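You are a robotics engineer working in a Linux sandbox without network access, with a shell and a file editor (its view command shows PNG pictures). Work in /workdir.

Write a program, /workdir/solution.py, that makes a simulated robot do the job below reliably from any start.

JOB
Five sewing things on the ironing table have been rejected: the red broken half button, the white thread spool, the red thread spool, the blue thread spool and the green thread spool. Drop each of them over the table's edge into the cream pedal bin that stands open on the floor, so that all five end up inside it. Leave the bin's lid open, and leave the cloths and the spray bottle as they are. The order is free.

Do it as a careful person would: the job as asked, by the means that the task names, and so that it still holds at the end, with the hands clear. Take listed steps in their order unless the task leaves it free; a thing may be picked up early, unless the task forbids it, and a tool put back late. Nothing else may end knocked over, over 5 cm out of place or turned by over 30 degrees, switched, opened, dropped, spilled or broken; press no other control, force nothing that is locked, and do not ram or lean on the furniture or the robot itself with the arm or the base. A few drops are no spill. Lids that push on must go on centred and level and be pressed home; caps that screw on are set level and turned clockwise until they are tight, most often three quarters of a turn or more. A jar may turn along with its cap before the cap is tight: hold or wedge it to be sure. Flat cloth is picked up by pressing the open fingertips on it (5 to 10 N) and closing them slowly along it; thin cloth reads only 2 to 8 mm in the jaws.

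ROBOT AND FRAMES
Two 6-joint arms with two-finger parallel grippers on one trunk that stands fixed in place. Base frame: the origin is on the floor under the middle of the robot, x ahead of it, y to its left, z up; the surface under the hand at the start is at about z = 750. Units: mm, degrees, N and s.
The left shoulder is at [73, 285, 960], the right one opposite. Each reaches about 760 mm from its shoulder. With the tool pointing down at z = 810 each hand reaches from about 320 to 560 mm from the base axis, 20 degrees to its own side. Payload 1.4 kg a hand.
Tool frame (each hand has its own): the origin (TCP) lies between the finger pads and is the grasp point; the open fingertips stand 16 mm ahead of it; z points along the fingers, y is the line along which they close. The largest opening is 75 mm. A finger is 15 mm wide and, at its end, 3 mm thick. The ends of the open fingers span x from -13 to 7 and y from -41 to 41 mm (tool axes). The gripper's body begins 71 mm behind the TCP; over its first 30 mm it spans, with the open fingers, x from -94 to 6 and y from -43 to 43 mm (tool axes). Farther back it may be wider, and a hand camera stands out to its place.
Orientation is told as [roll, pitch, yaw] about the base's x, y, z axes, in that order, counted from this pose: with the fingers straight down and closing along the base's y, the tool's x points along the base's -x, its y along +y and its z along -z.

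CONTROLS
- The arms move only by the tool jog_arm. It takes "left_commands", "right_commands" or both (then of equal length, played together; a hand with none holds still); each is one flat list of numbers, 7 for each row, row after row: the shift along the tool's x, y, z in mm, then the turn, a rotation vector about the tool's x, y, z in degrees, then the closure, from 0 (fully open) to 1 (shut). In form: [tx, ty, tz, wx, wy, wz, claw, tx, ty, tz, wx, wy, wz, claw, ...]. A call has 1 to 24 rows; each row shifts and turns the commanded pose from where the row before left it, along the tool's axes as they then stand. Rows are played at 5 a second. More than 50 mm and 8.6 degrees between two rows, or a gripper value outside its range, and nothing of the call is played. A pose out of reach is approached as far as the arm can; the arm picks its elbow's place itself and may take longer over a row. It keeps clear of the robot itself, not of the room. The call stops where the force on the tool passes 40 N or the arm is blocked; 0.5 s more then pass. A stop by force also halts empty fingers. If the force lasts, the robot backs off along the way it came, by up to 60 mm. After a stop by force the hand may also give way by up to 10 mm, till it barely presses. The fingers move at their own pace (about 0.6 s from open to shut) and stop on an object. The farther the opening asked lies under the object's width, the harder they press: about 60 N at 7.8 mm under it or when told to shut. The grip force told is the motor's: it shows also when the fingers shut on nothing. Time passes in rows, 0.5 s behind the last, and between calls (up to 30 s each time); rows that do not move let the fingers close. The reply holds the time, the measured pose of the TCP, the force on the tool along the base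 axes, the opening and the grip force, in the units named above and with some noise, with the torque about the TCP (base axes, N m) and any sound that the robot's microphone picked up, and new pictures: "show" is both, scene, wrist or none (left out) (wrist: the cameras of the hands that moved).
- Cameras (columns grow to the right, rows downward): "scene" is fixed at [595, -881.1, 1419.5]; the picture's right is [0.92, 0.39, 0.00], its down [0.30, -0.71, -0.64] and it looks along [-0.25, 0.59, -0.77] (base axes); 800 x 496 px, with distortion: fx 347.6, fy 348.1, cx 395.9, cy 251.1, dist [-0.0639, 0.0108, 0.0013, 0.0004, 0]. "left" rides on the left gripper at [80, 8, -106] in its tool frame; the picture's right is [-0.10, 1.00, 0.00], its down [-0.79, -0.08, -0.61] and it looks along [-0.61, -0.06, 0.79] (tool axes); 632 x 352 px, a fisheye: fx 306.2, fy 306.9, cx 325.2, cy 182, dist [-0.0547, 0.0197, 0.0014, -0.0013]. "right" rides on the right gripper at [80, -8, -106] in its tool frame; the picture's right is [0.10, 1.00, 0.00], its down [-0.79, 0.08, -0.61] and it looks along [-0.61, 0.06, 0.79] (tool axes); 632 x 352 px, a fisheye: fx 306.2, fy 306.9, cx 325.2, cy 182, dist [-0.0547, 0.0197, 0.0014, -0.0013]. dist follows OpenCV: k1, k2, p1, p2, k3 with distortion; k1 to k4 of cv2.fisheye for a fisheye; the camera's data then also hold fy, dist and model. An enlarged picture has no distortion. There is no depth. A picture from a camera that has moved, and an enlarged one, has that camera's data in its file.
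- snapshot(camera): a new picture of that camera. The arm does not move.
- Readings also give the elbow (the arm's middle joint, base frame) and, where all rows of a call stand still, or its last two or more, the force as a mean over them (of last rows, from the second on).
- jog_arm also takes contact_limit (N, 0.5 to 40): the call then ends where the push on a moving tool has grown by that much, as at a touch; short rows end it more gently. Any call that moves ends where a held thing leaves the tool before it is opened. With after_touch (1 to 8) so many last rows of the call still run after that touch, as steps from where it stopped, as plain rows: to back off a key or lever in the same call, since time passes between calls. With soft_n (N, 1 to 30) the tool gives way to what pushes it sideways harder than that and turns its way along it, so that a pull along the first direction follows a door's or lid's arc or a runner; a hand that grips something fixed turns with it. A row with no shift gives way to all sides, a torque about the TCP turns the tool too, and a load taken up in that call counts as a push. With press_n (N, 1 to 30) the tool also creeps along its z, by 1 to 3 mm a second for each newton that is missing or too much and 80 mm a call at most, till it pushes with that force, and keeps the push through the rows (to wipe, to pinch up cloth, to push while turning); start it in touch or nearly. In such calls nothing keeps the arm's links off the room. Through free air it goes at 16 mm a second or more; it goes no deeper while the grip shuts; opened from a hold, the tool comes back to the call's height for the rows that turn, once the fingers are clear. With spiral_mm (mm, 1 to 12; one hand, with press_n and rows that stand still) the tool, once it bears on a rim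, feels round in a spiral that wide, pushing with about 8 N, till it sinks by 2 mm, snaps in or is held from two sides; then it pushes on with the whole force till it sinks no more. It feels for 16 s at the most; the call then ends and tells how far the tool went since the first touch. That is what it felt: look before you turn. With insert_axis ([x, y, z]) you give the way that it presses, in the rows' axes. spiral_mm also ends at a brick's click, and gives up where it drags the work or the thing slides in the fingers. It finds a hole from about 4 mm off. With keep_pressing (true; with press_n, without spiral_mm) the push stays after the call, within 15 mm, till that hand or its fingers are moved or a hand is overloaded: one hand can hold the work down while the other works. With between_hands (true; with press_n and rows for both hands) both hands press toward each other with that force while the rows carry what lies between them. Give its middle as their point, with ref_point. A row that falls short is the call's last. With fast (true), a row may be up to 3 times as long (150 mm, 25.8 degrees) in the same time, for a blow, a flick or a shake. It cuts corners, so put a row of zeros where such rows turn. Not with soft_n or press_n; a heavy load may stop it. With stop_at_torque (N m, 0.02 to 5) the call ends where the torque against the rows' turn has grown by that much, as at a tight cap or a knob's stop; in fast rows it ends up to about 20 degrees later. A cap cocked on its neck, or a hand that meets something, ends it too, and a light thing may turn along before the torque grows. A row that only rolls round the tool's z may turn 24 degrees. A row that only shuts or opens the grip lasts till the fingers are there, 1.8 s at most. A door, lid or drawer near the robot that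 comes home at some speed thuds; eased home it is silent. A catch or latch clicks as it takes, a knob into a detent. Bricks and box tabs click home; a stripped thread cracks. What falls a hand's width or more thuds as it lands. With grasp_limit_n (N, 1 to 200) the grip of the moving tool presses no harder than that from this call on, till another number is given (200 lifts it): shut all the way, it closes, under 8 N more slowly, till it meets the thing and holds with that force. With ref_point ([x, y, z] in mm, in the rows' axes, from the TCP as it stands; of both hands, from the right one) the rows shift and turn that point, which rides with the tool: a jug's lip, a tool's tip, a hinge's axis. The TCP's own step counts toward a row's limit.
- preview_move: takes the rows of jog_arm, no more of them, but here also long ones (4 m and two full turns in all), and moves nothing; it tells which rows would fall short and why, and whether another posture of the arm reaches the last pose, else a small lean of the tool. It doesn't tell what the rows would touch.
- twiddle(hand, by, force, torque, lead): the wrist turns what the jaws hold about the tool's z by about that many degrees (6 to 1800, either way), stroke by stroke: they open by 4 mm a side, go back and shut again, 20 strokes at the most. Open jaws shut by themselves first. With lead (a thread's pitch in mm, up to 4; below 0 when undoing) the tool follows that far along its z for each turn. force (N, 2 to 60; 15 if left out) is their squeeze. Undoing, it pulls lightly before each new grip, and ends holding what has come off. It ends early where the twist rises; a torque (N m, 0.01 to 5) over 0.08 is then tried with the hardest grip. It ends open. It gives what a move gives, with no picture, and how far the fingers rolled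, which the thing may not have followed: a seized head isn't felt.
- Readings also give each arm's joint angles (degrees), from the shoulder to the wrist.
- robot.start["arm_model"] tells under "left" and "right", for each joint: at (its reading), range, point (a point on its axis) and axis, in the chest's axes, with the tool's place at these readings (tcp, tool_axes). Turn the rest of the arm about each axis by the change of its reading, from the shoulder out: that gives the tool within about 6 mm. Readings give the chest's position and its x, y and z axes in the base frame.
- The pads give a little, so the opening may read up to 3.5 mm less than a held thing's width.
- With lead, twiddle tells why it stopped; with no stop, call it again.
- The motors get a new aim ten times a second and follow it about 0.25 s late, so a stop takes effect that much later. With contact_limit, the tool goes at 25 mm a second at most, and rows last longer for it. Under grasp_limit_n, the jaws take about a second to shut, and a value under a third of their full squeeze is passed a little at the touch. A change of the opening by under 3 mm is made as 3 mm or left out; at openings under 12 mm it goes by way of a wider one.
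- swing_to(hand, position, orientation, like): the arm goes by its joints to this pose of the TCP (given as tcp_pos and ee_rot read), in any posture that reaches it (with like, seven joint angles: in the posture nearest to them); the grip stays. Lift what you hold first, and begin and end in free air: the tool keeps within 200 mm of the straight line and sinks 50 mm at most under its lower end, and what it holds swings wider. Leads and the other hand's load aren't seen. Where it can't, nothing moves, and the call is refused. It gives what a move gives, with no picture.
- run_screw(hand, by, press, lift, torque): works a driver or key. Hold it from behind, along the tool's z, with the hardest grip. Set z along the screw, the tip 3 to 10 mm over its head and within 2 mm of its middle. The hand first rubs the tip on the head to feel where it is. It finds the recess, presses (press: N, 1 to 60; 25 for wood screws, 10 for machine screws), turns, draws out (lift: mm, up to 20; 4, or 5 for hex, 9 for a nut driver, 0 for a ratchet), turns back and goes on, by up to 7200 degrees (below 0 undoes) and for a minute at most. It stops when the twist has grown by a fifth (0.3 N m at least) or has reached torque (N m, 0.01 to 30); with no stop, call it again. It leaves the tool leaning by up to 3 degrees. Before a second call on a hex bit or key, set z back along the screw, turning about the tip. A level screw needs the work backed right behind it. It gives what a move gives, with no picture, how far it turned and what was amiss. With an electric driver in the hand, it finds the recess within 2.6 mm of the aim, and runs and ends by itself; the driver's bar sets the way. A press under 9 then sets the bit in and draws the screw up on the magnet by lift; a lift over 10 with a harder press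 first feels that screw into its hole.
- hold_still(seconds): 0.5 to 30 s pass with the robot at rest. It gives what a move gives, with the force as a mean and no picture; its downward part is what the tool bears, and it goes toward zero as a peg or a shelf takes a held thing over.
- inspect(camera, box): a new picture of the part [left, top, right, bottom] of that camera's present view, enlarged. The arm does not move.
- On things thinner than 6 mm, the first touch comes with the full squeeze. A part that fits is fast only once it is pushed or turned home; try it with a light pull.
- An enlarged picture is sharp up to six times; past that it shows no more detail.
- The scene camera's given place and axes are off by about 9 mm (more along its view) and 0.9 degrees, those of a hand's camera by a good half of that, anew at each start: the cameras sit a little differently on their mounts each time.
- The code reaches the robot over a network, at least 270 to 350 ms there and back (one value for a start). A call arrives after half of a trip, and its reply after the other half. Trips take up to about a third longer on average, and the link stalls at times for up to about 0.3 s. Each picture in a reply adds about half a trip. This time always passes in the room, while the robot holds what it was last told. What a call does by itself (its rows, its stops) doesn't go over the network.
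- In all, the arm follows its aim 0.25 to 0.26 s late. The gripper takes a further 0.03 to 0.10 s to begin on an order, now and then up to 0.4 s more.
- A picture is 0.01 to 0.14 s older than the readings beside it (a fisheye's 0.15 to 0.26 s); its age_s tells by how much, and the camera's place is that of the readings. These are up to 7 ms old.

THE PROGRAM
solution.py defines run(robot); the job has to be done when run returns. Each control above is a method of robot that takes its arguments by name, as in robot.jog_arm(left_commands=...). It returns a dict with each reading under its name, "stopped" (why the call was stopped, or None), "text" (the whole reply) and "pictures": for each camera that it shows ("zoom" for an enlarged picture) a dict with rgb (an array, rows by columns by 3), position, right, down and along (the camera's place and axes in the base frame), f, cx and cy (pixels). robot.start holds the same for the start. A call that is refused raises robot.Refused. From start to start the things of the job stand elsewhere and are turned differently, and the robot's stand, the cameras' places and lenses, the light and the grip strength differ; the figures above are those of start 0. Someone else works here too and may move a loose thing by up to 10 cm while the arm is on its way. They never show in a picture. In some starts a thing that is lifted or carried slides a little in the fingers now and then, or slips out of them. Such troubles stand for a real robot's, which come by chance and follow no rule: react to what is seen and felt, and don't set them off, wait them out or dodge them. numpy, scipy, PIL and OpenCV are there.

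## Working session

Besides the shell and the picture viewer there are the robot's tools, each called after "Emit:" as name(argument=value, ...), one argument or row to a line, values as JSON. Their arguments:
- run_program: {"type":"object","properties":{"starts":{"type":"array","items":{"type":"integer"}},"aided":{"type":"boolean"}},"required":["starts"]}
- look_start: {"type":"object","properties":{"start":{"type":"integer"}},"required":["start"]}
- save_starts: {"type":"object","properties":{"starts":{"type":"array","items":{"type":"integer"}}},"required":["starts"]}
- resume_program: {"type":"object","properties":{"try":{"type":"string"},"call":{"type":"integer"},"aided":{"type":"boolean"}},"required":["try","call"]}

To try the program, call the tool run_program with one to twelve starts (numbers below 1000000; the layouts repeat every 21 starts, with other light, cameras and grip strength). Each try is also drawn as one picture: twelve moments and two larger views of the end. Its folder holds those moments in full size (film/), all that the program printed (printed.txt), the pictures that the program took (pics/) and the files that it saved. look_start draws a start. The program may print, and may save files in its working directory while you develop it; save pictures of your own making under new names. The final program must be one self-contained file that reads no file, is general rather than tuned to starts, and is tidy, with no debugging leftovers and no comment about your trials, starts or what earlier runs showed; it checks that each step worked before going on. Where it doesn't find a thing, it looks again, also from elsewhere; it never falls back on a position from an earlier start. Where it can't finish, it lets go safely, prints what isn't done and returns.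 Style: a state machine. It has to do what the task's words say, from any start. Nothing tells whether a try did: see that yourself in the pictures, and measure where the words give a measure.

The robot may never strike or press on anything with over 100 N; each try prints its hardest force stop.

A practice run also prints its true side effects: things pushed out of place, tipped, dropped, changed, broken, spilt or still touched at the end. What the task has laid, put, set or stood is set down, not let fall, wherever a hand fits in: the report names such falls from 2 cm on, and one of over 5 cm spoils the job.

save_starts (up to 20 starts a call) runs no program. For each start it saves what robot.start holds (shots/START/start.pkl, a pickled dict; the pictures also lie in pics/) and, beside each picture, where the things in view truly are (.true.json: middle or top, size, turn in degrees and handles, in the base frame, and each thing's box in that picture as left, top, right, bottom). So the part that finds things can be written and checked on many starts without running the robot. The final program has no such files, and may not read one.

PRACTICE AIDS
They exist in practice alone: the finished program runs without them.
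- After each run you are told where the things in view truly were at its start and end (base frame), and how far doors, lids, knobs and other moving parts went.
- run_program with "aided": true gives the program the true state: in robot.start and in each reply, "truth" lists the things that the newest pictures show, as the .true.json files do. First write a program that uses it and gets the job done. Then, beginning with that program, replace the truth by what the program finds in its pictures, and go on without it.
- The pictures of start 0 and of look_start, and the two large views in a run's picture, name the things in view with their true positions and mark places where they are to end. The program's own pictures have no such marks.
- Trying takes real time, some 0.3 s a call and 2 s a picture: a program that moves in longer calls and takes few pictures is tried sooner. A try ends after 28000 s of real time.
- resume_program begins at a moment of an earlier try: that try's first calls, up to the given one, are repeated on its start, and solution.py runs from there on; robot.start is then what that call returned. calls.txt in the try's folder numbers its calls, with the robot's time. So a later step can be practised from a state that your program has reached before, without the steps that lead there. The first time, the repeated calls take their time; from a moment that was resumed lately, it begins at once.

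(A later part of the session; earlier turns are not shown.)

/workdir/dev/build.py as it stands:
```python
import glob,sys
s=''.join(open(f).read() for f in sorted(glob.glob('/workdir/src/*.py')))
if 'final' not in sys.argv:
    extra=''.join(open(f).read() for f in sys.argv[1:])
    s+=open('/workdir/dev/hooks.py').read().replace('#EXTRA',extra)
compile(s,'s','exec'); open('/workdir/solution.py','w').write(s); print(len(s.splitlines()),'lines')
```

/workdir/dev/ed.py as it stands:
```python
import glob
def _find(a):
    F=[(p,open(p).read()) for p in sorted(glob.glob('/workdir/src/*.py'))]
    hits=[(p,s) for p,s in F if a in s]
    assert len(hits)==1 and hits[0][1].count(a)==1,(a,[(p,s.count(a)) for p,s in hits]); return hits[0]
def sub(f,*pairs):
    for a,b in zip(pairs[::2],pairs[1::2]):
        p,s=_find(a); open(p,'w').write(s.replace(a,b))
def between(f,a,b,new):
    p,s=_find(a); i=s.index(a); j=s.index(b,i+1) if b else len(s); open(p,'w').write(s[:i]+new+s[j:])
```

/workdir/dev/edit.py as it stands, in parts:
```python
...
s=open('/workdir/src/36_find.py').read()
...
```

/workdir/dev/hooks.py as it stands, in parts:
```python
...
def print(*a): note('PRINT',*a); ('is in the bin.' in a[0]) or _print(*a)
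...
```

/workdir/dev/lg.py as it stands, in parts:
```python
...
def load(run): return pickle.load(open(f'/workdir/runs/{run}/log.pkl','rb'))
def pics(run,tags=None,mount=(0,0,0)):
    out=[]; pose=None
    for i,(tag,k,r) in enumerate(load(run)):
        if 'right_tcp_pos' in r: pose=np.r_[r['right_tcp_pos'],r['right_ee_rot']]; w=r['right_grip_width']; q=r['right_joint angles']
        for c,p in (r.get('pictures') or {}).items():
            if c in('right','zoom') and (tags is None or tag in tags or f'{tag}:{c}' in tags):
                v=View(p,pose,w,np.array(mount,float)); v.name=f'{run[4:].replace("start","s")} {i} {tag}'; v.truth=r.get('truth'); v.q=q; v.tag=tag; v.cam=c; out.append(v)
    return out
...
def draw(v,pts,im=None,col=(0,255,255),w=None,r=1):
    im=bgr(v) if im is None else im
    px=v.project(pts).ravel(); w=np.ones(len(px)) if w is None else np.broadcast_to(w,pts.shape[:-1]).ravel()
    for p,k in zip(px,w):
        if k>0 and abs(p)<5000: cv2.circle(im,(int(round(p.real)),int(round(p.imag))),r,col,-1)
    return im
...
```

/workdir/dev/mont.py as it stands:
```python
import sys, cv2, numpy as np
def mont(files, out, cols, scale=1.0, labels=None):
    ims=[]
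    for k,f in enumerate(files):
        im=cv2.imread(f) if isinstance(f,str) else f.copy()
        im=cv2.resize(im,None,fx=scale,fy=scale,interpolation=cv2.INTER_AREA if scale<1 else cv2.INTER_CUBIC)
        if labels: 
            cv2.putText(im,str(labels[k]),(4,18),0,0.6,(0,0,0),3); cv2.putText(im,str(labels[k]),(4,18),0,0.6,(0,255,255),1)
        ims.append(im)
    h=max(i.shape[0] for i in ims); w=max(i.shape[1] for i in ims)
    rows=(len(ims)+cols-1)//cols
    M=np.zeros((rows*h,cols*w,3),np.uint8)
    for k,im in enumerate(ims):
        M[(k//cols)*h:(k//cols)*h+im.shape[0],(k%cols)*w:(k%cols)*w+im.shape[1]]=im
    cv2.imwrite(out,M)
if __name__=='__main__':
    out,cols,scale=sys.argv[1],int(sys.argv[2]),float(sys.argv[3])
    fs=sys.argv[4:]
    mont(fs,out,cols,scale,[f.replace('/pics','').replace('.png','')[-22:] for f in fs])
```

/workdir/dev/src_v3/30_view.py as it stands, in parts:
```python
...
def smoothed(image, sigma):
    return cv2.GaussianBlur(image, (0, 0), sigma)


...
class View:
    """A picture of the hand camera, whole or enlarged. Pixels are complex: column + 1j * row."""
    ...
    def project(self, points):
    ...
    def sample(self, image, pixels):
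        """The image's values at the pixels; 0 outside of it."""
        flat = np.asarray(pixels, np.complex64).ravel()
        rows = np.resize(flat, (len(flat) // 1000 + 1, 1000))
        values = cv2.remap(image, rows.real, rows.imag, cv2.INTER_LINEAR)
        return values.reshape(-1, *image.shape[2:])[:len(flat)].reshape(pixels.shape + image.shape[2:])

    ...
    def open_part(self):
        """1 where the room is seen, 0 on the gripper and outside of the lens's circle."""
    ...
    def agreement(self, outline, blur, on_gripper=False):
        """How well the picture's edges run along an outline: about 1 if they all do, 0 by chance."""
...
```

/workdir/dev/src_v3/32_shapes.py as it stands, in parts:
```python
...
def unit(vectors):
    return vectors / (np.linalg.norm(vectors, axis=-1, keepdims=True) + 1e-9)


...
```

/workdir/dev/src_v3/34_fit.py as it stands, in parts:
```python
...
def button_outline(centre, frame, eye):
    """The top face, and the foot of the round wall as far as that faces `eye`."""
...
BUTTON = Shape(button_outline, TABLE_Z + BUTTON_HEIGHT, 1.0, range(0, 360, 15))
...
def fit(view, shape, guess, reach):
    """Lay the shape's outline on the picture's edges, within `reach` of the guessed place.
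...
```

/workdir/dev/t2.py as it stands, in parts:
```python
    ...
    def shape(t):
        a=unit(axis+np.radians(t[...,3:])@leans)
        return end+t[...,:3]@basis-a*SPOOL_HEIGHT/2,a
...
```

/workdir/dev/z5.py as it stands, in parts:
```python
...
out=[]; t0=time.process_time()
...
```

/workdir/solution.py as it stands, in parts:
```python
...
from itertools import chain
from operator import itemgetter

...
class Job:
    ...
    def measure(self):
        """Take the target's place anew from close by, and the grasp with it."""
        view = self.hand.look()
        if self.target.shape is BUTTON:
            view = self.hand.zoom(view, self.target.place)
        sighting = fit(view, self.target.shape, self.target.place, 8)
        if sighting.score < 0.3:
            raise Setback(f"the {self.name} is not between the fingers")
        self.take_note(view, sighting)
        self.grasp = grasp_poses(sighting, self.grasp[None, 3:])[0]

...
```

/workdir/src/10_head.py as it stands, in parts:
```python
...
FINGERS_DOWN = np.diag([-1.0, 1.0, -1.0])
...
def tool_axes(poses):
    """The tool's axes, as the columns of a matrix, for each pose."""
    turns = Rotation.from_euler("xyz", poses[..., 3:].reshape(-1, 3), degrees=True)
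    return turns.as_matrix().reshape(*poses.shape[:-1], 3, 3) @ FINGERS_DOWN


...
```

View /workdir/runs/031_start145/film.png

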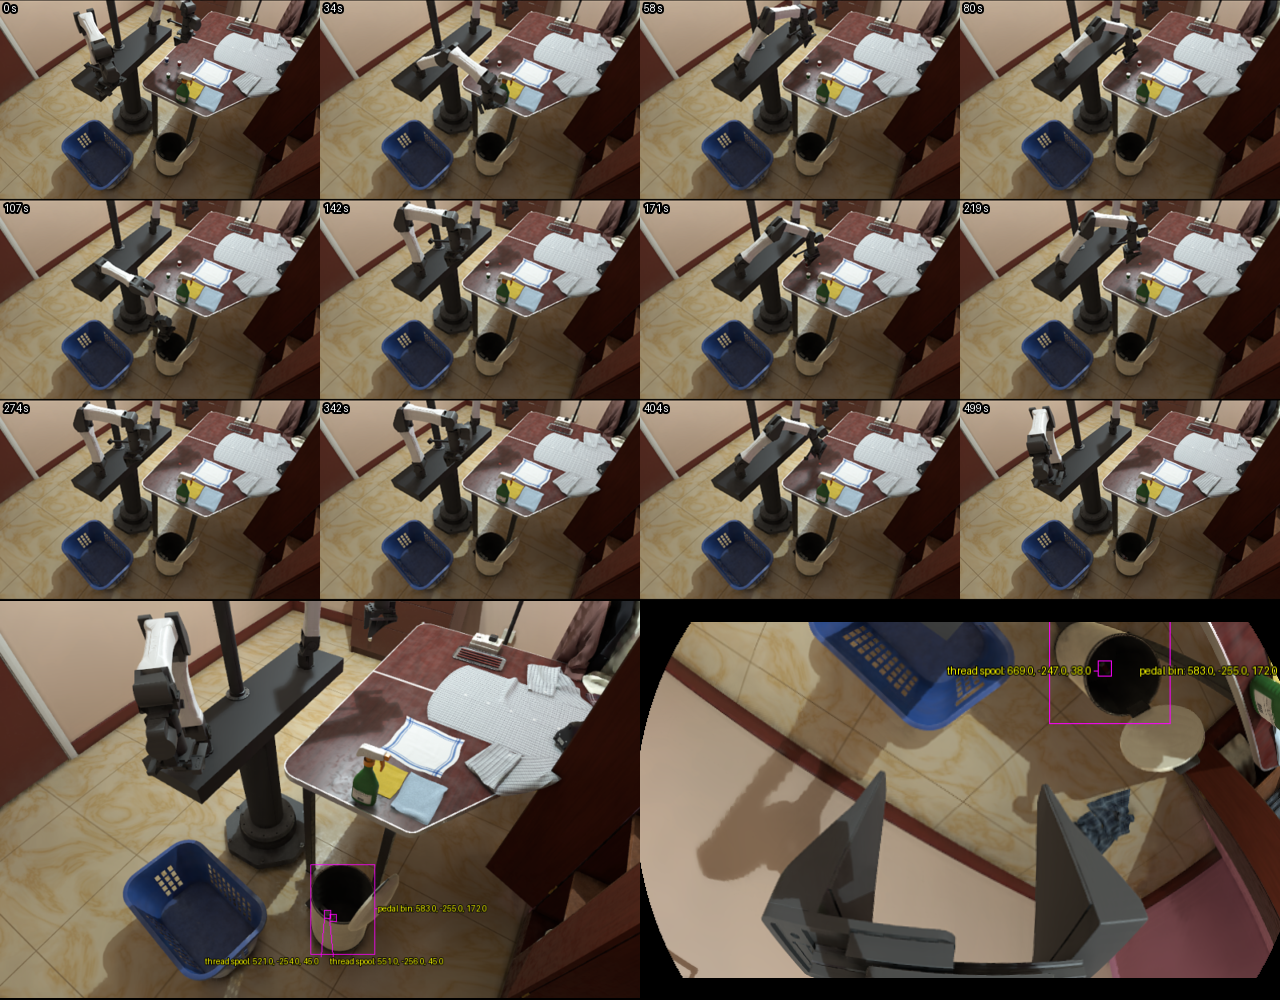

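```bash
cd /workdir; python - <<'E'
import numpy as np
D={138:((233,-643),[(330,-631),(294,-628),(302,-706),(161,-591),(230,-635)]),
139:((310,-554),[(333,-611),(390,-615),(296,-473),(399,-563),(305,-567)]),
140:((312,-588),[(291,-620),(266,-654),(288,-587),(389,-548),(344,-498)]),
141:((283,-642),[(213,-629),(284,-671),(304,-707),(369,-662),(203,-580)]),
142:((269,-569),[(354,-535),(334,-511),(275,-499),(301,-571),(253,-566)]),
143:((300,-585),[(355,-615),(357,-662),(292,-572),(329,-675),(300,-633)]),
144:((285,-561),[(341,-602),(261,-485),(374,-599),(351,-638),(304,-559)]),
145:((583,-255),[(558,-337),(669,-247),(551,-256),(521,-254),(546,-259)]),
155:((296,-607),[(378,-612),(249,-618),(354,-576),(371,-667),(287,-611)]),
158:((277,-539),[(330,-609),(267,-516),(292,-593),(293,-628),(286,-547)]),
161:((312,-588),[(287,-624),(319,-670),(330,-518),(265,-563),(318,-614)]),
261:((260,-590),[(272,-596),(341,-630),(327,-664),(300,-610),(366,-595)])}
for k,(b,p) in D.items(): print(k,np.hypot(*(np.array(p)-b).T).round())
E
ls runs/031_start145 runs/031_start145/pics | head -150 | tr '\n' ' '; sed -n 130,205p runs/031_start145/calls.txt | cut -c1-150
```

```text
138 [98. 63. 93. 89.  9.]
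139 [ 61. 101.  82.  89.  14.]
140 [38. 80. 24. 87. 96.]
141 [ 71.  29.  68.  88. 101.]
142 [92. 87. 70. 32. 16.]
143 [63. 96. 15. 95. 48.]
144 [ 69.  80.  97. 101.  19.]
145 [86. 86. 32. 62. 37.]
155 [82. 48. 66. 96. 10.]
158 [88. 25. 56. 90. 12.]
161 [44. 82. 72. 53. 27.]
261 [ 13.  90. 100.  45. 106.]
runs/031_start145: calls.txt film film.png pics printed.txt solution.py  runs/031_start145/pics: 000_left.json 000_left.png 000_right.json 000_right.png 000_scene.json 000_scene.png 005_right.json 005_right.png 007_right.json 007_right.png 010_right.json 010_right.png 012_right.json 012_right.png 015_right.json 015_right.png 018_right.json 018_right.png 021_right.json 021_right.png 024_right.json 024_right.png 027_right.json 027_right.png 030_right.json 030_right.png 035_right.json 035_right.png 039_right.json 039_right.png 049_right.json 049_right.png 051_right.json 051_right.png 054_right.json 054_right.png 062_right.json 062_right.png 065_right.json 065_right.png 068_right.json 068_right.png 072_right.json 072_right.png 075_right.json 075_right.png 077_right.json 077_right.png 081_right.json 081_right.png 083_right.json 083_right.png 092_right.json 092_right.png 094_right.json 094_right.png 096_right.json 096_right.png 104_right.json 104_right.png 106_right.json 106_right.png 109_right.json 109_right.png 111_right.json 111_right.png 114_right.json 114_right.png 117_right.json 117_right.png 125_right.json 125_right.png 127_right.json 127_right.png 130_right.json 130_right.png 137_right.json 137_right.png 139_right.json 139_right.png 141_right.json 141_right.png 144_right.json 144_right.png 146_right.json 146_right.png 148_right.json 148_right.png 150_right.json 150_right.png 158_right.json 158_right.png 160_right.json 160_right.png 163_right.json 163_right.png 170_right.json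 170_right.png 171_zoom.json 171_zoom.png 173_right.json 173_right.png 174_zoom.json 174_zoom.png 176_right.json 176_right.png 177_zoom.json 177_zoom.png 181_right.json 181_right.png 182_zoom.json 182_zoom.png 185_right.json 185_right.png 186_zoom.json 186_zoom.png 191_right.json 191_right.png 192_zoom.json 192_zoom.png 194_right.json 194_right.png 195_zoom.json 195_zoom.png 197_right.json 197_right.png 198_zoom.json 198_zoom.png 202_right.json 202_right.png 203_zoom.json 203_zoom.png 206_right.json 206_right.png 207_zoom.json 207_zoom.png 212_right.json 212_right.png 213_zoom.json 213_zoom.png 215_right.json 130 327.1 s snapshot
131 329.4 s jog_arm
132 330.6 s jog_arm
133 332.6 s hold_still
134 336.2 s jog_arm
135 342.2 s jog_arm
136 342.6 s snapshot
137 345.7 s inspect
138 350.3 s jog_arm
139 350.6 s snapshot
140 354.1 s inspect
141 356.8 s jog_arm
142 357.3 s snapshot
143 361.1 s inspect
144 364.0 s jog_arm
145 366.8 s jog_arm
146 367.2 s snapshot
147 367.8 s inspect
148 371.4 s jog_arm
149 374.1 s jog_arm
150 374.5 s snapshot
151 375.0 s inspect
152 377.1 s jog_arm
153 379.6 s jog_arm
154 383.6 s jog_arm
155 383.9 s snapshot
156 388.1 s inspect
157 392.7 s jog_arm
158 393.1 s snapshot
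159 397.6 s inspect
160 400.4 s jog_arm
161 400.9 s snapshot
162 404.4 s inspect
163 407.3 s jog_arm
164 410.0 s jog_arm
165 410.5 s snapshot
166 411.0 s inspect
167 414.6 s jog_arm
168 417.2 s jog_arm
169 417.7 s snapshot
170 418.3 s inspect
171 420.4 s jog_arm
172 423.1 s jog_arm
173 426.9 s jog_arm
174 427.4 s snapshot
175 431.6 s inspect
176 436.3 s jog_arm
177 436.7 s snapshot
178 441.0 s inspect
179 443.8 s jog_arm
180 444.2 s snapshot
181 447.8 s inspect
182 450.6 s jog_arm
183 453.3 s jog_arm
184 453.6 s snapshot
185 454.1 s inspect
186 457.3 s jog_arm
187 460.1 s jog_arm
188 460.5 s snapshot
189 461.0 s inspect
190 464.2 s jog_arm
191 465.6 s hold_still
192 467.2 s jog_arm
193 468.6 s hold_still
194 471.1 s jog_arm
195 479.0 s jog_arm
196 479.4 s snapshot
197 482.4 s jog_arm
198 482.8 s snapshot
199 485.2 s jog_arm
200 485.6 s snapshot
201 488.1 s jog_arm
202 489.5 s jog_arm
203 491.4 s hold_still
204 495.3 s jog_arm
205 498.8 s jog_arm
```

```bash
cd /workdir/dev; python - <<'E'
import glob,cv2,os
from mont import mont
F=sorted(f for f in glob.glob('/workdir/runs/031_start145/pics/*_zoom.png'))
print([os.path.basename(f)[:3] for f in F])
mont([cv2.resize(cv2.imread(f),(300,300)) for f in F],'/workdir/view/z145.png',5,1,[os.path.basename(f)[:3] for f in F])
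E
```

```text
['171', '174', '177', '182', '186', '192', '195', '198', '203', '207', '213', '216', '219', '224', '228']
```

View /workdir/view/z145.png

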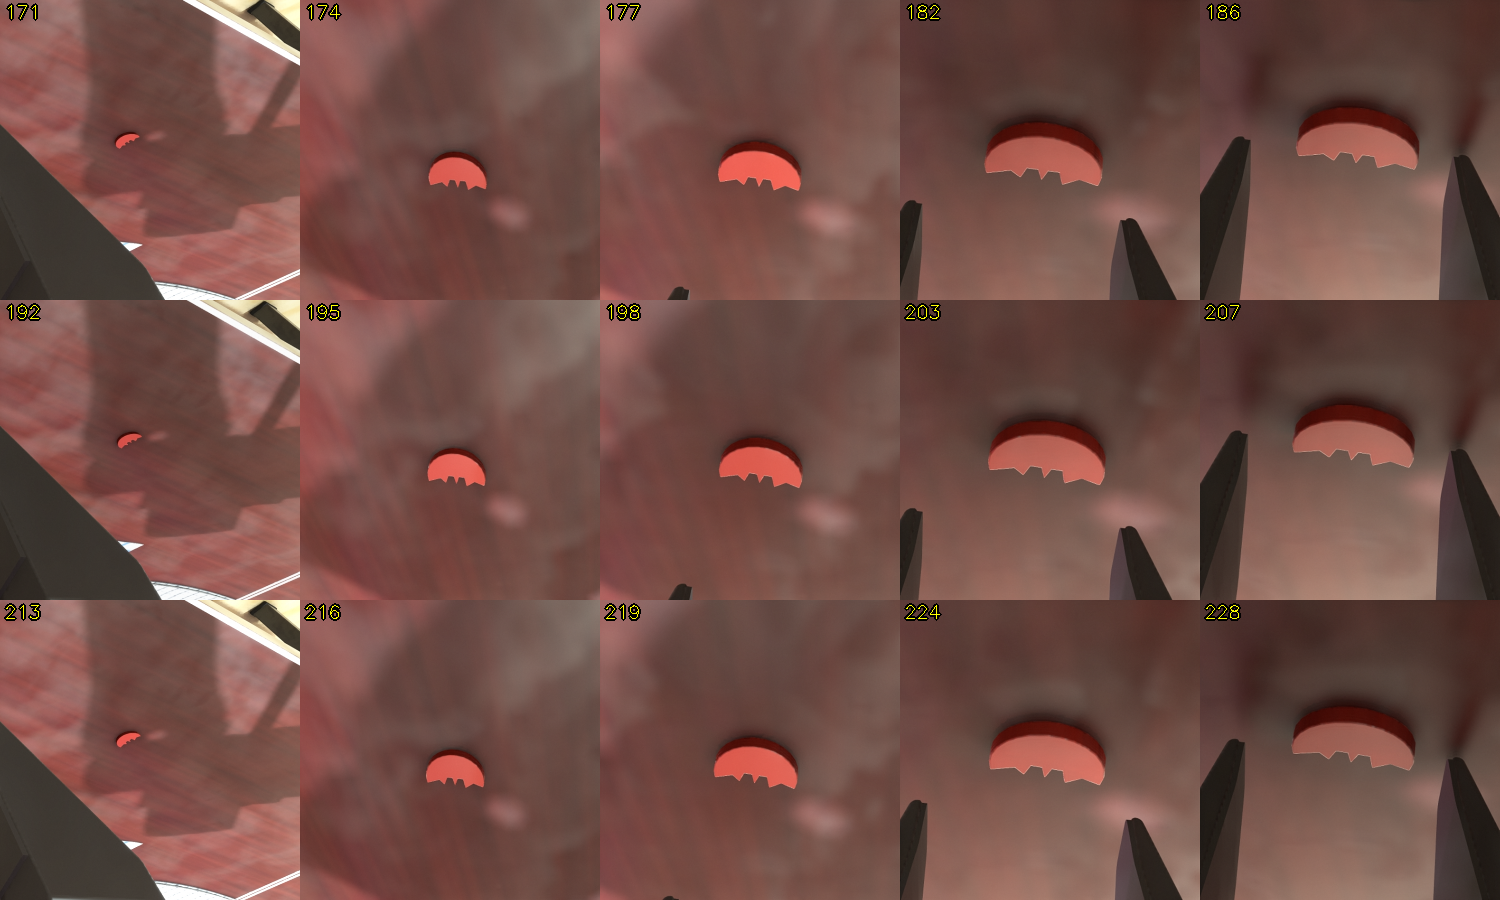

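```bash
cd /workdir; cat runs/031_start145/pics/186_zoom.json; echo; cat runs/031_start145/pics/185_right.json; echo; cat dev/hooks.py; cat dev/rec.py | head -30
```

```text
{"position": [367.6, 66.6, 827.1], "right": [-0.9936, 0.0981, -0.0563], "down": [-0.0076, 0.4388, 0.8986], "along": [0.1128, 0.8932, -0.4352], "f": 1690.1, "cx": 346.4, "cy": 467.6, "age_s": 0.183}
{"position": [367.6, 66.6, 827.1], "right": [-0.9936, 0.0981, -0.0563], "down": [-0.0076, 0.4387, 0.8986], "along": [0.1128, 0.8932, -0.4352], "f": 306.2, "cx": 325.2, "cy": 182.0, "fy": 306.9, "dist": [-0.0547, 0.0197, 0.0014, -0.0013], "model": "fisheye", "age_s": 0.185}


import pickle, time, traceback
np.set_printoptions(precision=1, suppress=True, linewidth=190)
LOG=[]
def note(*a): LOG.append(' '.join(str(x) for x in a))
class Rec:
    def __init__(s, robot):
        s.r=robot; s.start=robot.start; s.Refused=robot.Refused; s.log=[('start',{},robot.start)]; s.tag=''; s.t=0
    def __getattr__(s, name):
        f=getattr(s.r,name)
        def g(**k):
            r=f(**k); s.log.append((s.tag,dict(k,call=name),r))
            if 'right_tcp_pos' in r:
                s.t=r['time']
                extra={a:b for a,b in r.items() if not a.startswith(('left','right_','chest','right joints')) and a not in('text','time','truth','pictures','stopped')}
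                note(f'   #{len(s.log)-1} t={r["time"]}',np.r_[r['right_tcp_pos'],r['right_ee_rot']],'F',r['right_force'],'w',r['right_grip_width'],r['stopped'] or '',extra or '')
            else: note(f'   #{len(s.log)-1}',name)
            return r
        return g
def _wrap(name):
    f=getattr(Job,name)
    def g(self):
        self.robot.tag=name; note('STATE',name); return f(self)
    g.__name__=name; setattr(Job,name,g)
for _n in 'make_room survey inspect_bin search approach straddle_spool straddle_button grip carry lower release recover put_back finish'.split(): _wrap(_n)
def _spy(name,fmt):
    f=globals()[name]
    def g(*a,**k):
        r=f(*a,**k); note('  >',name,fmt(r,*a)); return r
    globals()[name]=g
_S=lambda s:f'{s.shape.outline.__name__[0]}{s.place} t{s.turn:.0f} s{s.score:.2f}'
_spy('find_spools',lambda r,*a:[_S(s) for s in r]); _spy('find_rim',lambda r,*a:(_S(r[0]),round(float(r[1]),2))); _spy('find_bottle',lambda r,*a:f'{r[0]} {r[1]:.2f}')
_spy('find_mount',lambda r,*a:r); _spy('find_table_edge',lambda r,*a:f'{r[0].place} {r[0].turn:.0f} {r[1]:.2f}'); _spy('plan_grasp',lambda r,*a:f'{r[0]} o{r[1].opening}'); _spy('plan_shaft',lambda r,*a:f'{r[0][0]} {r[1]}')
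_spy('hinge_votes',lambda r,*a:f'{HINGES[r.argmax()]} {r.max():.2f}'); _spy('button_guesses',lambda r,*a:str(r).replace('\n',''))
_fit=fit
def fit(view,shape,guess,reach):
    r=_fit(view,shape,guess,reach)
    if reach>4: note('  > fit',shape.outline.__name__,guess,'->',_S(r))
    return r
_print=print
def print(*a): note('PRINT',*a); ('is in the bin.' in a[0]) or _print(*a)
#EXTRA
def run(robot):
    robot=Rec(robot); job=Job(robot)
    try: job.run()
    except Exception: _print(traceback.format_exc()[-900:])
    finally:
        _print('t',robot.t,'calls',len(robot.log))
        open('log.txt','w').write('\n'.join(LOG)); pickle.dump(robot.log,open('log.pkl','wb'))
import pickle, time
np.set_printoptions(precision=1, suppress=True, linewidth=190)
class Rec:
    """wraps the robot and logs every reply"""
    def __init__(s, robot):
        s.r=robot; s.start=robot.start; s.Refused=robot.Refused; s.log=[('start',{},robot.start)]; s.tag=''; s.truth=robot.start.get('truth'); s.verbose=True
    def __getattr__(s, name):
        f=getattr(s.r,name)
        def g(**k):
            r=f(**k); s.log.append((s.tag,dict(k,call=name),r))
            if r.get('truth'): s.truth=r['truth']
            if s.verbose and 'right_tcp_pos' in r:
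                extra={a:b for a,b in r.items() if not a.startswith(('left','right_','chest','right joints')) and a not in('text','time','truth','pictures','stopped')}
                print(f'   #{len(s.log)-1} {s.tag} t={r["time"]}',np.r_[r['right_tcp_pos'],r['right_ee_rot']],'F',r['right_force'],'w',r['right_grip_width'],r['right_grip_force'],r['stopped'] or '',extra or '')
            return r
        return g
    def save(s): pickle.dump(s.log,open('log.pkl','wb'))
```

```bash
cd /workdir/dev; python build.py
```

```text
1393 lines
```

Emit:
resume_program(
  try="runs/031_start145",
  call=0,
)

```text
refused: call: 1 to 205 in that try
```

Emit:
run_program(
  starts=[145],
  aided=false,
)

```text
start 145: the program ran to its end; ended at 410 s after 166 calls; force stops 0; side effects: none; picture: runs/032_start145/film.png
truly, at the start (base frame, mm): thread spool middle [465.0, 18.0, 771.0], turned -124.0 degrees; pedal bin middle [583.0, -255.0, 172.0], turned -103.0 degrees; thread spool middle [386.0, 163.0, 771.0], turned 162.0 degrees; thread spool middle [285.0, 150.0, 771.0], turned 115.0 degrees; thread spool middle [383.0, 6.0, 771.0], turned -130.0 degrees; broken half button middle [378.0, 190.0, 752.0], turned 168.0 degrees; yellow duster middle [564.0, 0.0, 753.0], its own corners [[496.0, 74.0, 753.0], [492.0, -64.0, 754.0], [629.0, -72.0, 753.0], [633.0, 66.0, 755.0]], 100% lying open; handkerchief middle [626.0, 224.0, 751.0], its own corners [[501.0, 355.0, 751.0], [492.0, 117.0, 752.0], [735.0, 104.0, 752.0], [744.0, 341.0, 751.0]], 100% lying open; water spray bottle middle [565.0, -115.0, 862.0], turned 180.0 degrees; water spray bottle trigger middle [596.0, -115.0, 930.0], turned to -0.0 degrees (shut 0.0, open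 20.0); blue tray cloth middle [706.0, -14.0, 752.0], its own corners [[638.0, 81.0, 751.0], [639.0, 68.0, 752.0], [644.0, 73.0, 753.0], [651.0, 74.0, 753.0]], 26% lying open
truly, at the end (base frame, mm): thread spool middle [625.0, -323.0, 38.0], turned -50.0 degrees; pedal bin middle [583.0, -255.0, 172.0], turned -103.0 degrees; thread spool middle [625.0, -238.0, 38.0], turned 107.0 degrees; thread spool middle [521.0, -232.0, 38.0], turned 100.0 degrees; thread spool middle [537.0, -314.0, 38.0], turned 108.0 degrees; broken half button middle [550.0, -252.0, 26.0], turned 104.0 degrees
truly, parts that move: water spray bottle trigger turns from 0 (shut) to 20 (open) degrees: -0 at the start, -0 to -0 on the way, -0 at the end; pedal bin lid turns from 0 (shut) to 94 (open) degrees: 94 at the start, 94 to 94 on the way, 94 at the end; pedal turns from 0 (shut) to 6 (open) degrees: -0 at the start, -0 to -0 on the way, -0 at the end
approach: the thing is not where it was seen
All five things are in the bin.
t 409.8 calls 167
```

```bash
cd /workdir; cp dev/final_v4.py solution.py; cmp solution.py runs/031_start145/solution.py && echo same; grep -n "find_mount" runs/032_start145/log.txt; grep -n -A45 "STATE straddle_button" runs/032_start145/log.txt | cut -c1-190 | head -40; grep -B22 "STATE straddle_button" runs/032_start145/log.txt | cut -c1-190; echo; grep -h "fit button_outline" runs/0[12]*/log.txt | awk '{print $NF}' | tr -d s | sort -n | awk '{a[NR]=$1} END{print NR; for(i=1;i<=40;i++) printf "%s ", a[i]}'
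```

```text
same
13:  > find_mount [3.1 2.7 0.8]
296:STATE straddle_button
297-   #143 t=361.4 [384.1 183.7 811.7  -1.  -26.5  80.1] F [-4.8, -7.2, -0.1] w 36.3  
298-   #144 t=364.1 [384.8 184.5 778.7  -0.9 -26.4  80. ] F [-1.6, -1.9, 1.6] w 36.3  
299-   #145 snapshot
300-   #146 inspect
301-  > fit button_outline [381.8 185.8 750.3] -> b[383.8 187.2 751.5] t260 s0.81
302-   #147 t=368.7 [383.9 182.9 792.3  -1.1 -26.6  80.1] F [-7.3, -10.7, -0.4] w 36.3  
303-   #148 t=371.5 [384.4 185.  767.2  -1.2 -26.9  80.2] F [-2.8, -3.8, 4.5] w 36.3  
304-   #149 snapshot
305-   #150 inspect
306-  > fit button_outline [383.8 187.2 751.5] -> b[383.8 188.3 750.8] t261 s0.80
307-STATE grip
308-   #151 t=375.9 [384.  186.9 766.6  -0.6 -27.3  80. ] F [-6.2, -8.1, 3.4] w 21.1  
309-   #152 t=377.2 [383.7 187.1 766.6  -0.6 -27.3  80.1] F [-4.3, -6.6, 4.1] w 21.1  
310-   #153 t=378.3 [383.9 187.4 766.6  -0.6 -27.4  80.1] F [-2.0, -2.7, 3.5] w 20.5  
311-   #154 t=379.7 [384.  187.4 766.6  -0.6 -27.4  80.1] F [-2.7, -3.0, 3.4] w 20.5  
312-   #155 t=382.2 [377.9 166.2 816.5  -0.1 -25.7  79.9] F [5.1, 7.4, -1.1] w 20.5  
313-STATE carry
314-   #156 t=390.8 [ 499.9 -277.6  845.1    2.7    4.3   15.1] F [-2.3, 0.7, 1.1] w 20.5  
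315-   #157 snapshot
316-  > fit rim_outline [ 566. -244.  345.] -> r[ 556.8 -244.9  339.4] t-2 s0.72
317-  > find_rim ('r[ 556.8 -244.9  339.4] t-2 s0.72', 0.94)
318-STATE lower
319-  > plan_shaft [ 529.3 -255.7  650.     2.1  -31.9    2. ] [0. 0. 0.]
320-   #158 t=394.1 [ 535.5 -255.2  658.1    2.8  -32.5    1.7] F [-0.4, -1.7, 3.6] w 20.5  
321-   #159 snapshot
322-  > fit rim_outline [ 556.8 -244.9  339.4] -> r[ 576.8 -278.3  338.5] t-0 s0.12
323-  > plan_shaft [ 529.5 -255.8  650.     1.9  -31.9    1.9] [0. 0. 0.]
324-   #160 t=396.8 [ 531.3 -254.2  546.1    2.6  -31.9    1.8] F [-3.9, -1.2, 3.9] w 20.5  
325-   #161 snapshot
326-  > fit rim_outline [ 556.8 -244.9  339.4] -> r[ 573.4 -252.7  335.7] t-1 s0.38
327-  > plan_shaft [ 541.  -257.3  650.     1.4  -33.5    1.9] [0. 0. 0.]
328-   #162 t=399.4 [ 546.5 -255.3  446.2    2.   -34.1    1.8] F [-5.9, -0.9, 8.1] w 20.5  
329-STATE release
330-   #163 t=400.7 [ 546.6 -255.4  446.2    2.   -34.1    1.8] F [-3.0, -0.2, 4.2] w 36.6  {'heard': 'thud'}
331-   #164 t=402.6 [ 546.6 -255.4  446.2    2.   -34.1    1.8] F [-3.0, -1.2, 5.0] w 36.6  
332-PRINT The red half button is in the bin.
333-   #165 t=406.2 [ 499.7 -277.5  843.3    2.6    4.3   15.3] F [-2.5, -0.5, 0.6] w 36.6  
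334-STATE search
335-STATE finish
   #134 t=337.9 [ 256.3 -227.1 1015.     0.1   -0.1   21.2] F [-3.4, -2.5, -3.3] w 74.9  
   #135 snapshot
  > find_bottle [ 522. -123.  908.] 0.67
  > find_spools []
  > button_guesses [[ 355.5  187.5  753. ] [ 651.    70.5  753. ] [ 528.  -160.5  753. ] [ 436.5 -600.   753. ]]
   #136 inspect
  > fit button_outline [355.5 187.5 753. ] -> b[358.1 199.2 748.4] t259 s0.63
STATE approach
  > plan_grasp [ -0.2 -25.7  78.4] o36
   #137 t=347.0 [346.  136.3 889.9  -0.4 -25.9  78.1] F [-1.9, -2.6, -0.9] w 36.3  
   #138 snapshot
  > find_spools []
  > button_guesses [[375.  177.  753. ] [382.5 124.5 753. ] [309.  261.  753. ] [432.  252.  753. ]]
   #139 inspect
  > fit button_outline [375. 177. 753.] -> b[375.6 186.8 748. ] t261 s0.77
  > plan_grasp [ -0.3 -25.7  79.7] o36
   #140 t=354.0 [367.6 157.  822.6  -0.6 -25.9  79.9] F [-9.5, -10.8, -0.2] w 36.3  
   #141 snapshot
  > find_spools []
  > button_guesses [[381.  177.  753. ] [364.5 199.5 753. ]]
   #142 inspect
  > fit button_outline [381. 177. 753.] -> b[381.8 185.8 750.3] t260 s0.78
STATE straddle_button

1715
0.03 0.03 0.04 0.04 0.05 0.05 0.05 0.05 0.05 0.06 0.06 0.06 0.06 0.06 0.06 0.06 0.06 0.06 0.07 0.07 0.07 0.07 0.07 0.07 0.08 0.08 0.08 0.08 0.08 0.08 0.08 0.09 0.09 0.09 0.09 0.09 0.09 0.09 0.09 0.09 
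```

```bash
cd /workdir/dev; cat > y14.py <<'E'
from lg import *
mount=np.array([3.1,2.7,0.8])
ref=pics('032_start145',['straddle_button:right'])[-1]
A=tool_axes(ref.pose); CR=A.T@ref.axes; CP=A.T@(np.array(ref.picture['position'])-ref.pose[:3])
def view(run,n,opening=36.3,mount=mount):
    f=glob.glob(f'/workdir/runs/{run}/pics/{n:03d}_*.json')[0]; p=json.load(open(f)); p['rgb']=cv2.imread(f[:-4]+'png')[...,::-1]
    R=np.array([p['right'],p['down'],p['along']]).T@CR.T
    p['position']=np.array(p['position'])
    pose=np.r_[p['position']-R@CP,Rotation.from_matrix(R@FINGERS_DOWN).as_euler('xyz',degrees=True)]
    v=View(p,pose,opening,mount); v.name=str(n); return v
if __name__=='__main__':
  for chain_ in ((177,182,186),(198,203,207),(219,224,228)):
    g=np.array([381,177,753.])
    for k,n in enumerate(chain_):
        v=view('031_start145',n); s=fit(v,BUTTON,g,8 if k else 6); print(n,v.pose,g,'->',s.place,round(s.turn),round(s.score,2))
        rng=np.random.default_rng(0)
        if k: print('    ',[round(float(fit(v,BUTTON,g+rng.normal(size=3)*.7,8).score),2) for _ in range(12)])
        g=s.place
E
python y14.py
```

```text
177 [368.3 154.1 822.4  -0.4 -25.7  79.4] [381. 177. 753.] -> [381.6 186.2 750.2] 260 0.79
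182 [385.6 184.5 777.5  -0.8 -26.4  79.7] [381.6 186.2 750.2] -> [382.8 187.8 751.9] 261 0.79
     [0.79, 0.79, 0.79, 0.79, 0.79, 0.79, 0.79, 0.79, 0.79, 0.79, 0.79, 0.79]
186 [382.5 184.3 767.2  -0.8 -26.7  79.7] [382.8 187.8 751.9] -> [382.4 189.  751.1] 261 0.78
     [0.29, 0.78, 0.32, 0.78, 0.78, 0.78, 0.78, 0.78, 0.78, 0.78, 0.78, 0.35]
198 [369.4 154.5 822.5  -0.1 -25.7  81.7] [381. 177. 753.] -> [381.3 186.4 750.6] 260 0.77
203 [385.6 185.1 779.7  -0.6 -26.6  82. ] [381.3 186.4 750.6] -> [382.  187.8 752.1] 260 0.81
     [0.81, 0.81, 0.81, 0.81, 0.81, 0.81, 0.81, 0.81, 0.81, 0.81, 0.81, 0.81]
207 [382.2 183.2 767.2  -0.5 -26.6  82. ] [382.  187.8 752.1] -> [382.  189.2 747.8] 262 0.41
     [0.32, 0.3, 0.31, 0.31, 0.33, 0.78, 0.33, 0.32, 0.32, 0.42, 0.34, 0.33]
219 [371.6 157.1 823.2  -0.6 -26.4  82.3] [381. 177. 753.] -> [381.4 186.2 750.6] 260 0.78
224 [384.6 183.3 778.8  -0.9 -26.8  82.6] [381.4 186.2 750.6] -> [382.1 188.2 751.7] 260 0.79
     [0.79, 0.79, 0.79, 0.79, 0.79, 0.79, 0.79, 0.79, 0.79, 0.79, 0.79, 0.79]
228 [382.8 185.2 767.4  -1.  -27.2  82.7] [382.1 188.2 751.7] -> [382.9 202.2 736.3] 267 0.31
     [0.3, 0.77, 0.33, 0.77, 0.32, 0.32, 0.3, 0.77, 0.33, 0.32, 0.32, 0.39]
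```

```bash
cd /workdir/dev; cat > y15.py <<'E'
from y14 import *
ims=[]
for n,g in ((186,[382.8,187.8,751.9]),(207,[382,187.8,752.1]),(228,[382.1,188.2,751.7])):
    v=view('031_start145',n); rng=np.random.default_rng(0)
    F=[fit(v,BUTTON,g+rng.normal(size=3)*.7,8) for _ in range(8)]
    good,bad=max(F,key=lambda s:s.score),min(F,key=lambda s:s.score)
    for s in (good,bad):
        o=button_outline(s.place,s.frame,v.place); print(n,s.place,round(s.turn),[round(float(v.agreement(o,b)),2) for b in (1,2,4,8)],0.5*v.focal[0]/np.linalg.norm(g-v.place))
    im=draw(v,button_outline(good.place,good.frame,v.place)[0],None,(0,255,0),r=3); im=draw(v,button_outline(bad.place,bad.frame,v.place)[0],im,(0,255,255),r=3)
    e=np.hypot(*np.moveaxis(v.all_edges,-1,0)); ims+= [cv2.resize(im,(420,420)),cv2.resize(cv2.cvtColor(np.uint8(np.clip(e*255,0,255)),cv2.COLOR_GRAY2BGR),(420,420))]
mont(ims[0::2]+ims[1::2],'/workdir/view/z145b.png',3,1,['']*6)
E
python y15.py
```

```text
186 [382.4 189.  751.1] 260 [0.79, 0.95, 1.09, 1.19] 5.856652895382866
186 [383.6 197.7 738.9] 253 [0.33, 0.47, 0.72, 1.16] 5.856652895382866
207 [382.1 188.9 751. ] 261 [0.79, 0.95, 1.1, 1.19] 5.830519251878564
207 [383.7 203.  735.4] 257 [0.34, 0.48, 0.76, 1.24] 5.830519251878564
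228 [382.3 189.1 751.1] 261 [0.77, 0.94, 1.08, 1.19] 5.86733335560791
228 [383.  199.  738.5] 259 [0.32, 0.46, 0.75, 1.24] 5.86733335560791
```

View /workdir/view/z145b.png

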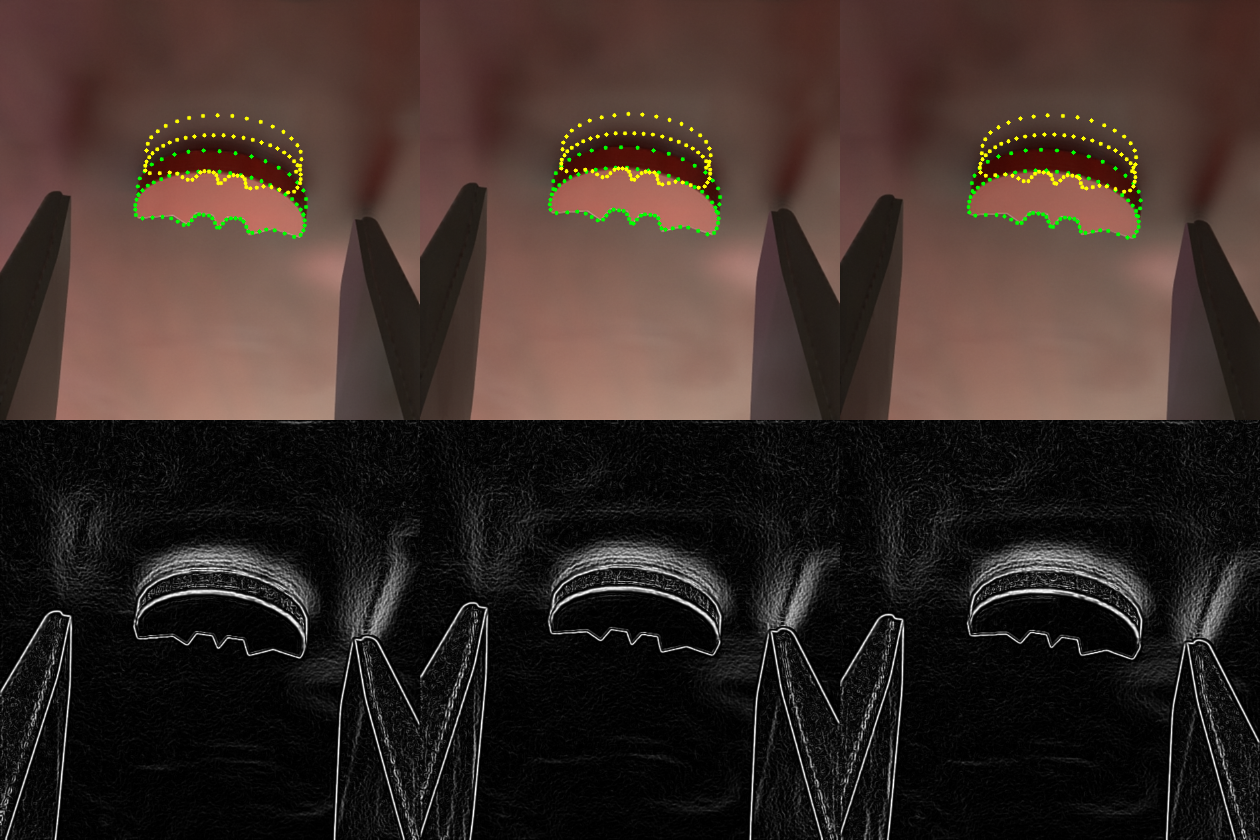

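```bash
cd /workdir/dev; cat > y16.py <<'E'
from y14 import *
import lg
from multiprocessing import Pool
import y14
def cases():
    C=[]
    for d in sorted(glob.glob('/workdir/runs/0[23][189]_start*'))+sorted(glob.glob('/workdir/runs/018_start*')):
        run=os.path.basename(d)
        Z=sorted(glob.glob(d+'/pics/*_zoom.json'))
        Z=[z for z in Z if json.load(open(z))['position'][2]<900]
        C+=[(run,int(os.path.basename(z)[:3])) for z in Z[-2:]]
    return C+[('031_start145',186),('031_start145',207)]
def capped(cap):
    def agreement(self, outline, blur, on_gripper=False):
        blur = float(2 ** np.round(np.log2(max(blur, 1))))
        if (blur, on_gripper) not in self._edges:
            field = self.all_edges if on_gripper else self.all_edges * self.open_part[..., None]
            self._edges[blur, on_gripper] = smoothed(field, blur) * math.hypot(1, blur)
        points, directions, weights = outline
        pixels = self.project(points)
        steps = (self.project(points + directions) - pixels) ** 2
        field = self.sample(self._edges[blur, on_gripper], pixels)
        along = (field[..., 0] * steps.real + field[..., 1] * steps.imag) / (np.abs(steps) + 1e-6)
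        return (np.minimum(along,cap) * weights).sum(-1) / weights.sum(-1)
    return agreement
def one(c):
    v=view(*c,opening=34,mount=np.zeros(3)); v.__dict__['open_part']=np.ones(v.rgb.shape[:2],np.float32)
    ray=v.axes@np.array([(v.rgb.shape[1]/2-v.middle.real)/v.focal[0],(v.rgb.shape[0]/2-v.middle.imag)/v.focal[0],1])
    g=v.place+ray*(753-v.place[2])/ray[2]
    View.agreement=capped(1.2)
    best=max((fit(v,BUTTON,g+k*unit(ray),6) for k in(-8,8)),key=lambda s:s.score)
    rng=np.random.default_rng(1); G=best.place+rng.normal(size=(3,3))*1.5; out=[]
    for cap,reach in((99,8),(99,2),(1.2,8)):
        View.agreement=capped(cap); S=[fit(v,BUTTON,g,reach) for g in G]
        out.append([s.score if np.linalg.norm(s.place-best.place)<4 else -s.score for s in S])
    return c,best.score,np.array(out)
if __name__=='__main__':
    C=cases(); print(len(C),flush=True)
    with Pool(2) as p: R=p.map(one,C,1)
    pickle.dump(R,open('y16.pkl','wb'))
    np.set_printoptions(precision=2)
    for c,b,o in R:
        if b<0.55 or o.min()<b-0.1: print(c,round(b,2),*o)
    print('fails',sum((o<b-0.1).sum(1) for c,b,o in R),'of',3*len(R),'least best',np.sort([b for _,b,_ in R])[:8])
E
time OMP_NUM_THREADS=1 timeout 570 python y16.py
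```

```text
94
('031_start145', 228) 0.76 [-0.33 -0.38 -0.32] [0.77 0.77 0.77] [0.76 0.77 0.77]
('031_start145', 186) 0.78 [-0.3  -0.31  0.78] [0.78 0.78 0.78] [0.78 0.78 0.78]
('031_start145', 207) 0.78 [-0.34 -0.31 -0.34] [0.78 0.78 0.78] [0.78 0.78 0.78]
fails [8 0 0] of 282 least best [0.56 0.57 0.58 0.59 0.59 0.6  0.6  0.61]
real	3m11.005s
user	5m8.524s
sys	1m0.870s
```

```bash
cd /workdir/dev; cat > edit.py <<'E'
from ed import *
sub('', '''        """Take the target's place anew from close by, and the grasp with it."""
''', '''        """Take the target's place anew from close by, and the grasp with it.

        A soft shadow can mislead a wide search, so a narrow one is made as well.
        """
''',
'''        sighting = fit(view, self.target.shape, self.target.place, 8)
''','''        sighting = max((fit(view, self.target.shape, self.target.place, reach) for reach in (2, 8)),
                       key=attrgetter("score"))
''',
'from operator import itemgetter','from operator import attrgetter, itemgetter')
E
python edit.py; python build.py final; cd ..; awk 'length>110{print FNR}' solution.py; python -B -c "import solution; print('ok')"; diff dev/final_v4.py solution.py; cp solution.py dev/final_v5.py; rm -rf __pycache__
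```

```text
1347 lines
ok
10c10
< from operator import itemgetter
---
> from operator import attrgetter, itemgetter
1309c1309,1312
<         """Take the target's place anew from close by, and the grasp with it."""
---
>         """Take the target's place anew from close by, and the grasp with it.
> 
>         A soft shadow can mislead a wide search, so a narrow one is made as well.
>         """
1313c1316,1317
<         sighting = fit(view, self.target.shape, self.target.place, 8)
---
>         sighting = max((fit(view, self.target.shape, self.target.place, reach) for reach in (2, 8)),
>                        key=attrgetter("score"))
```

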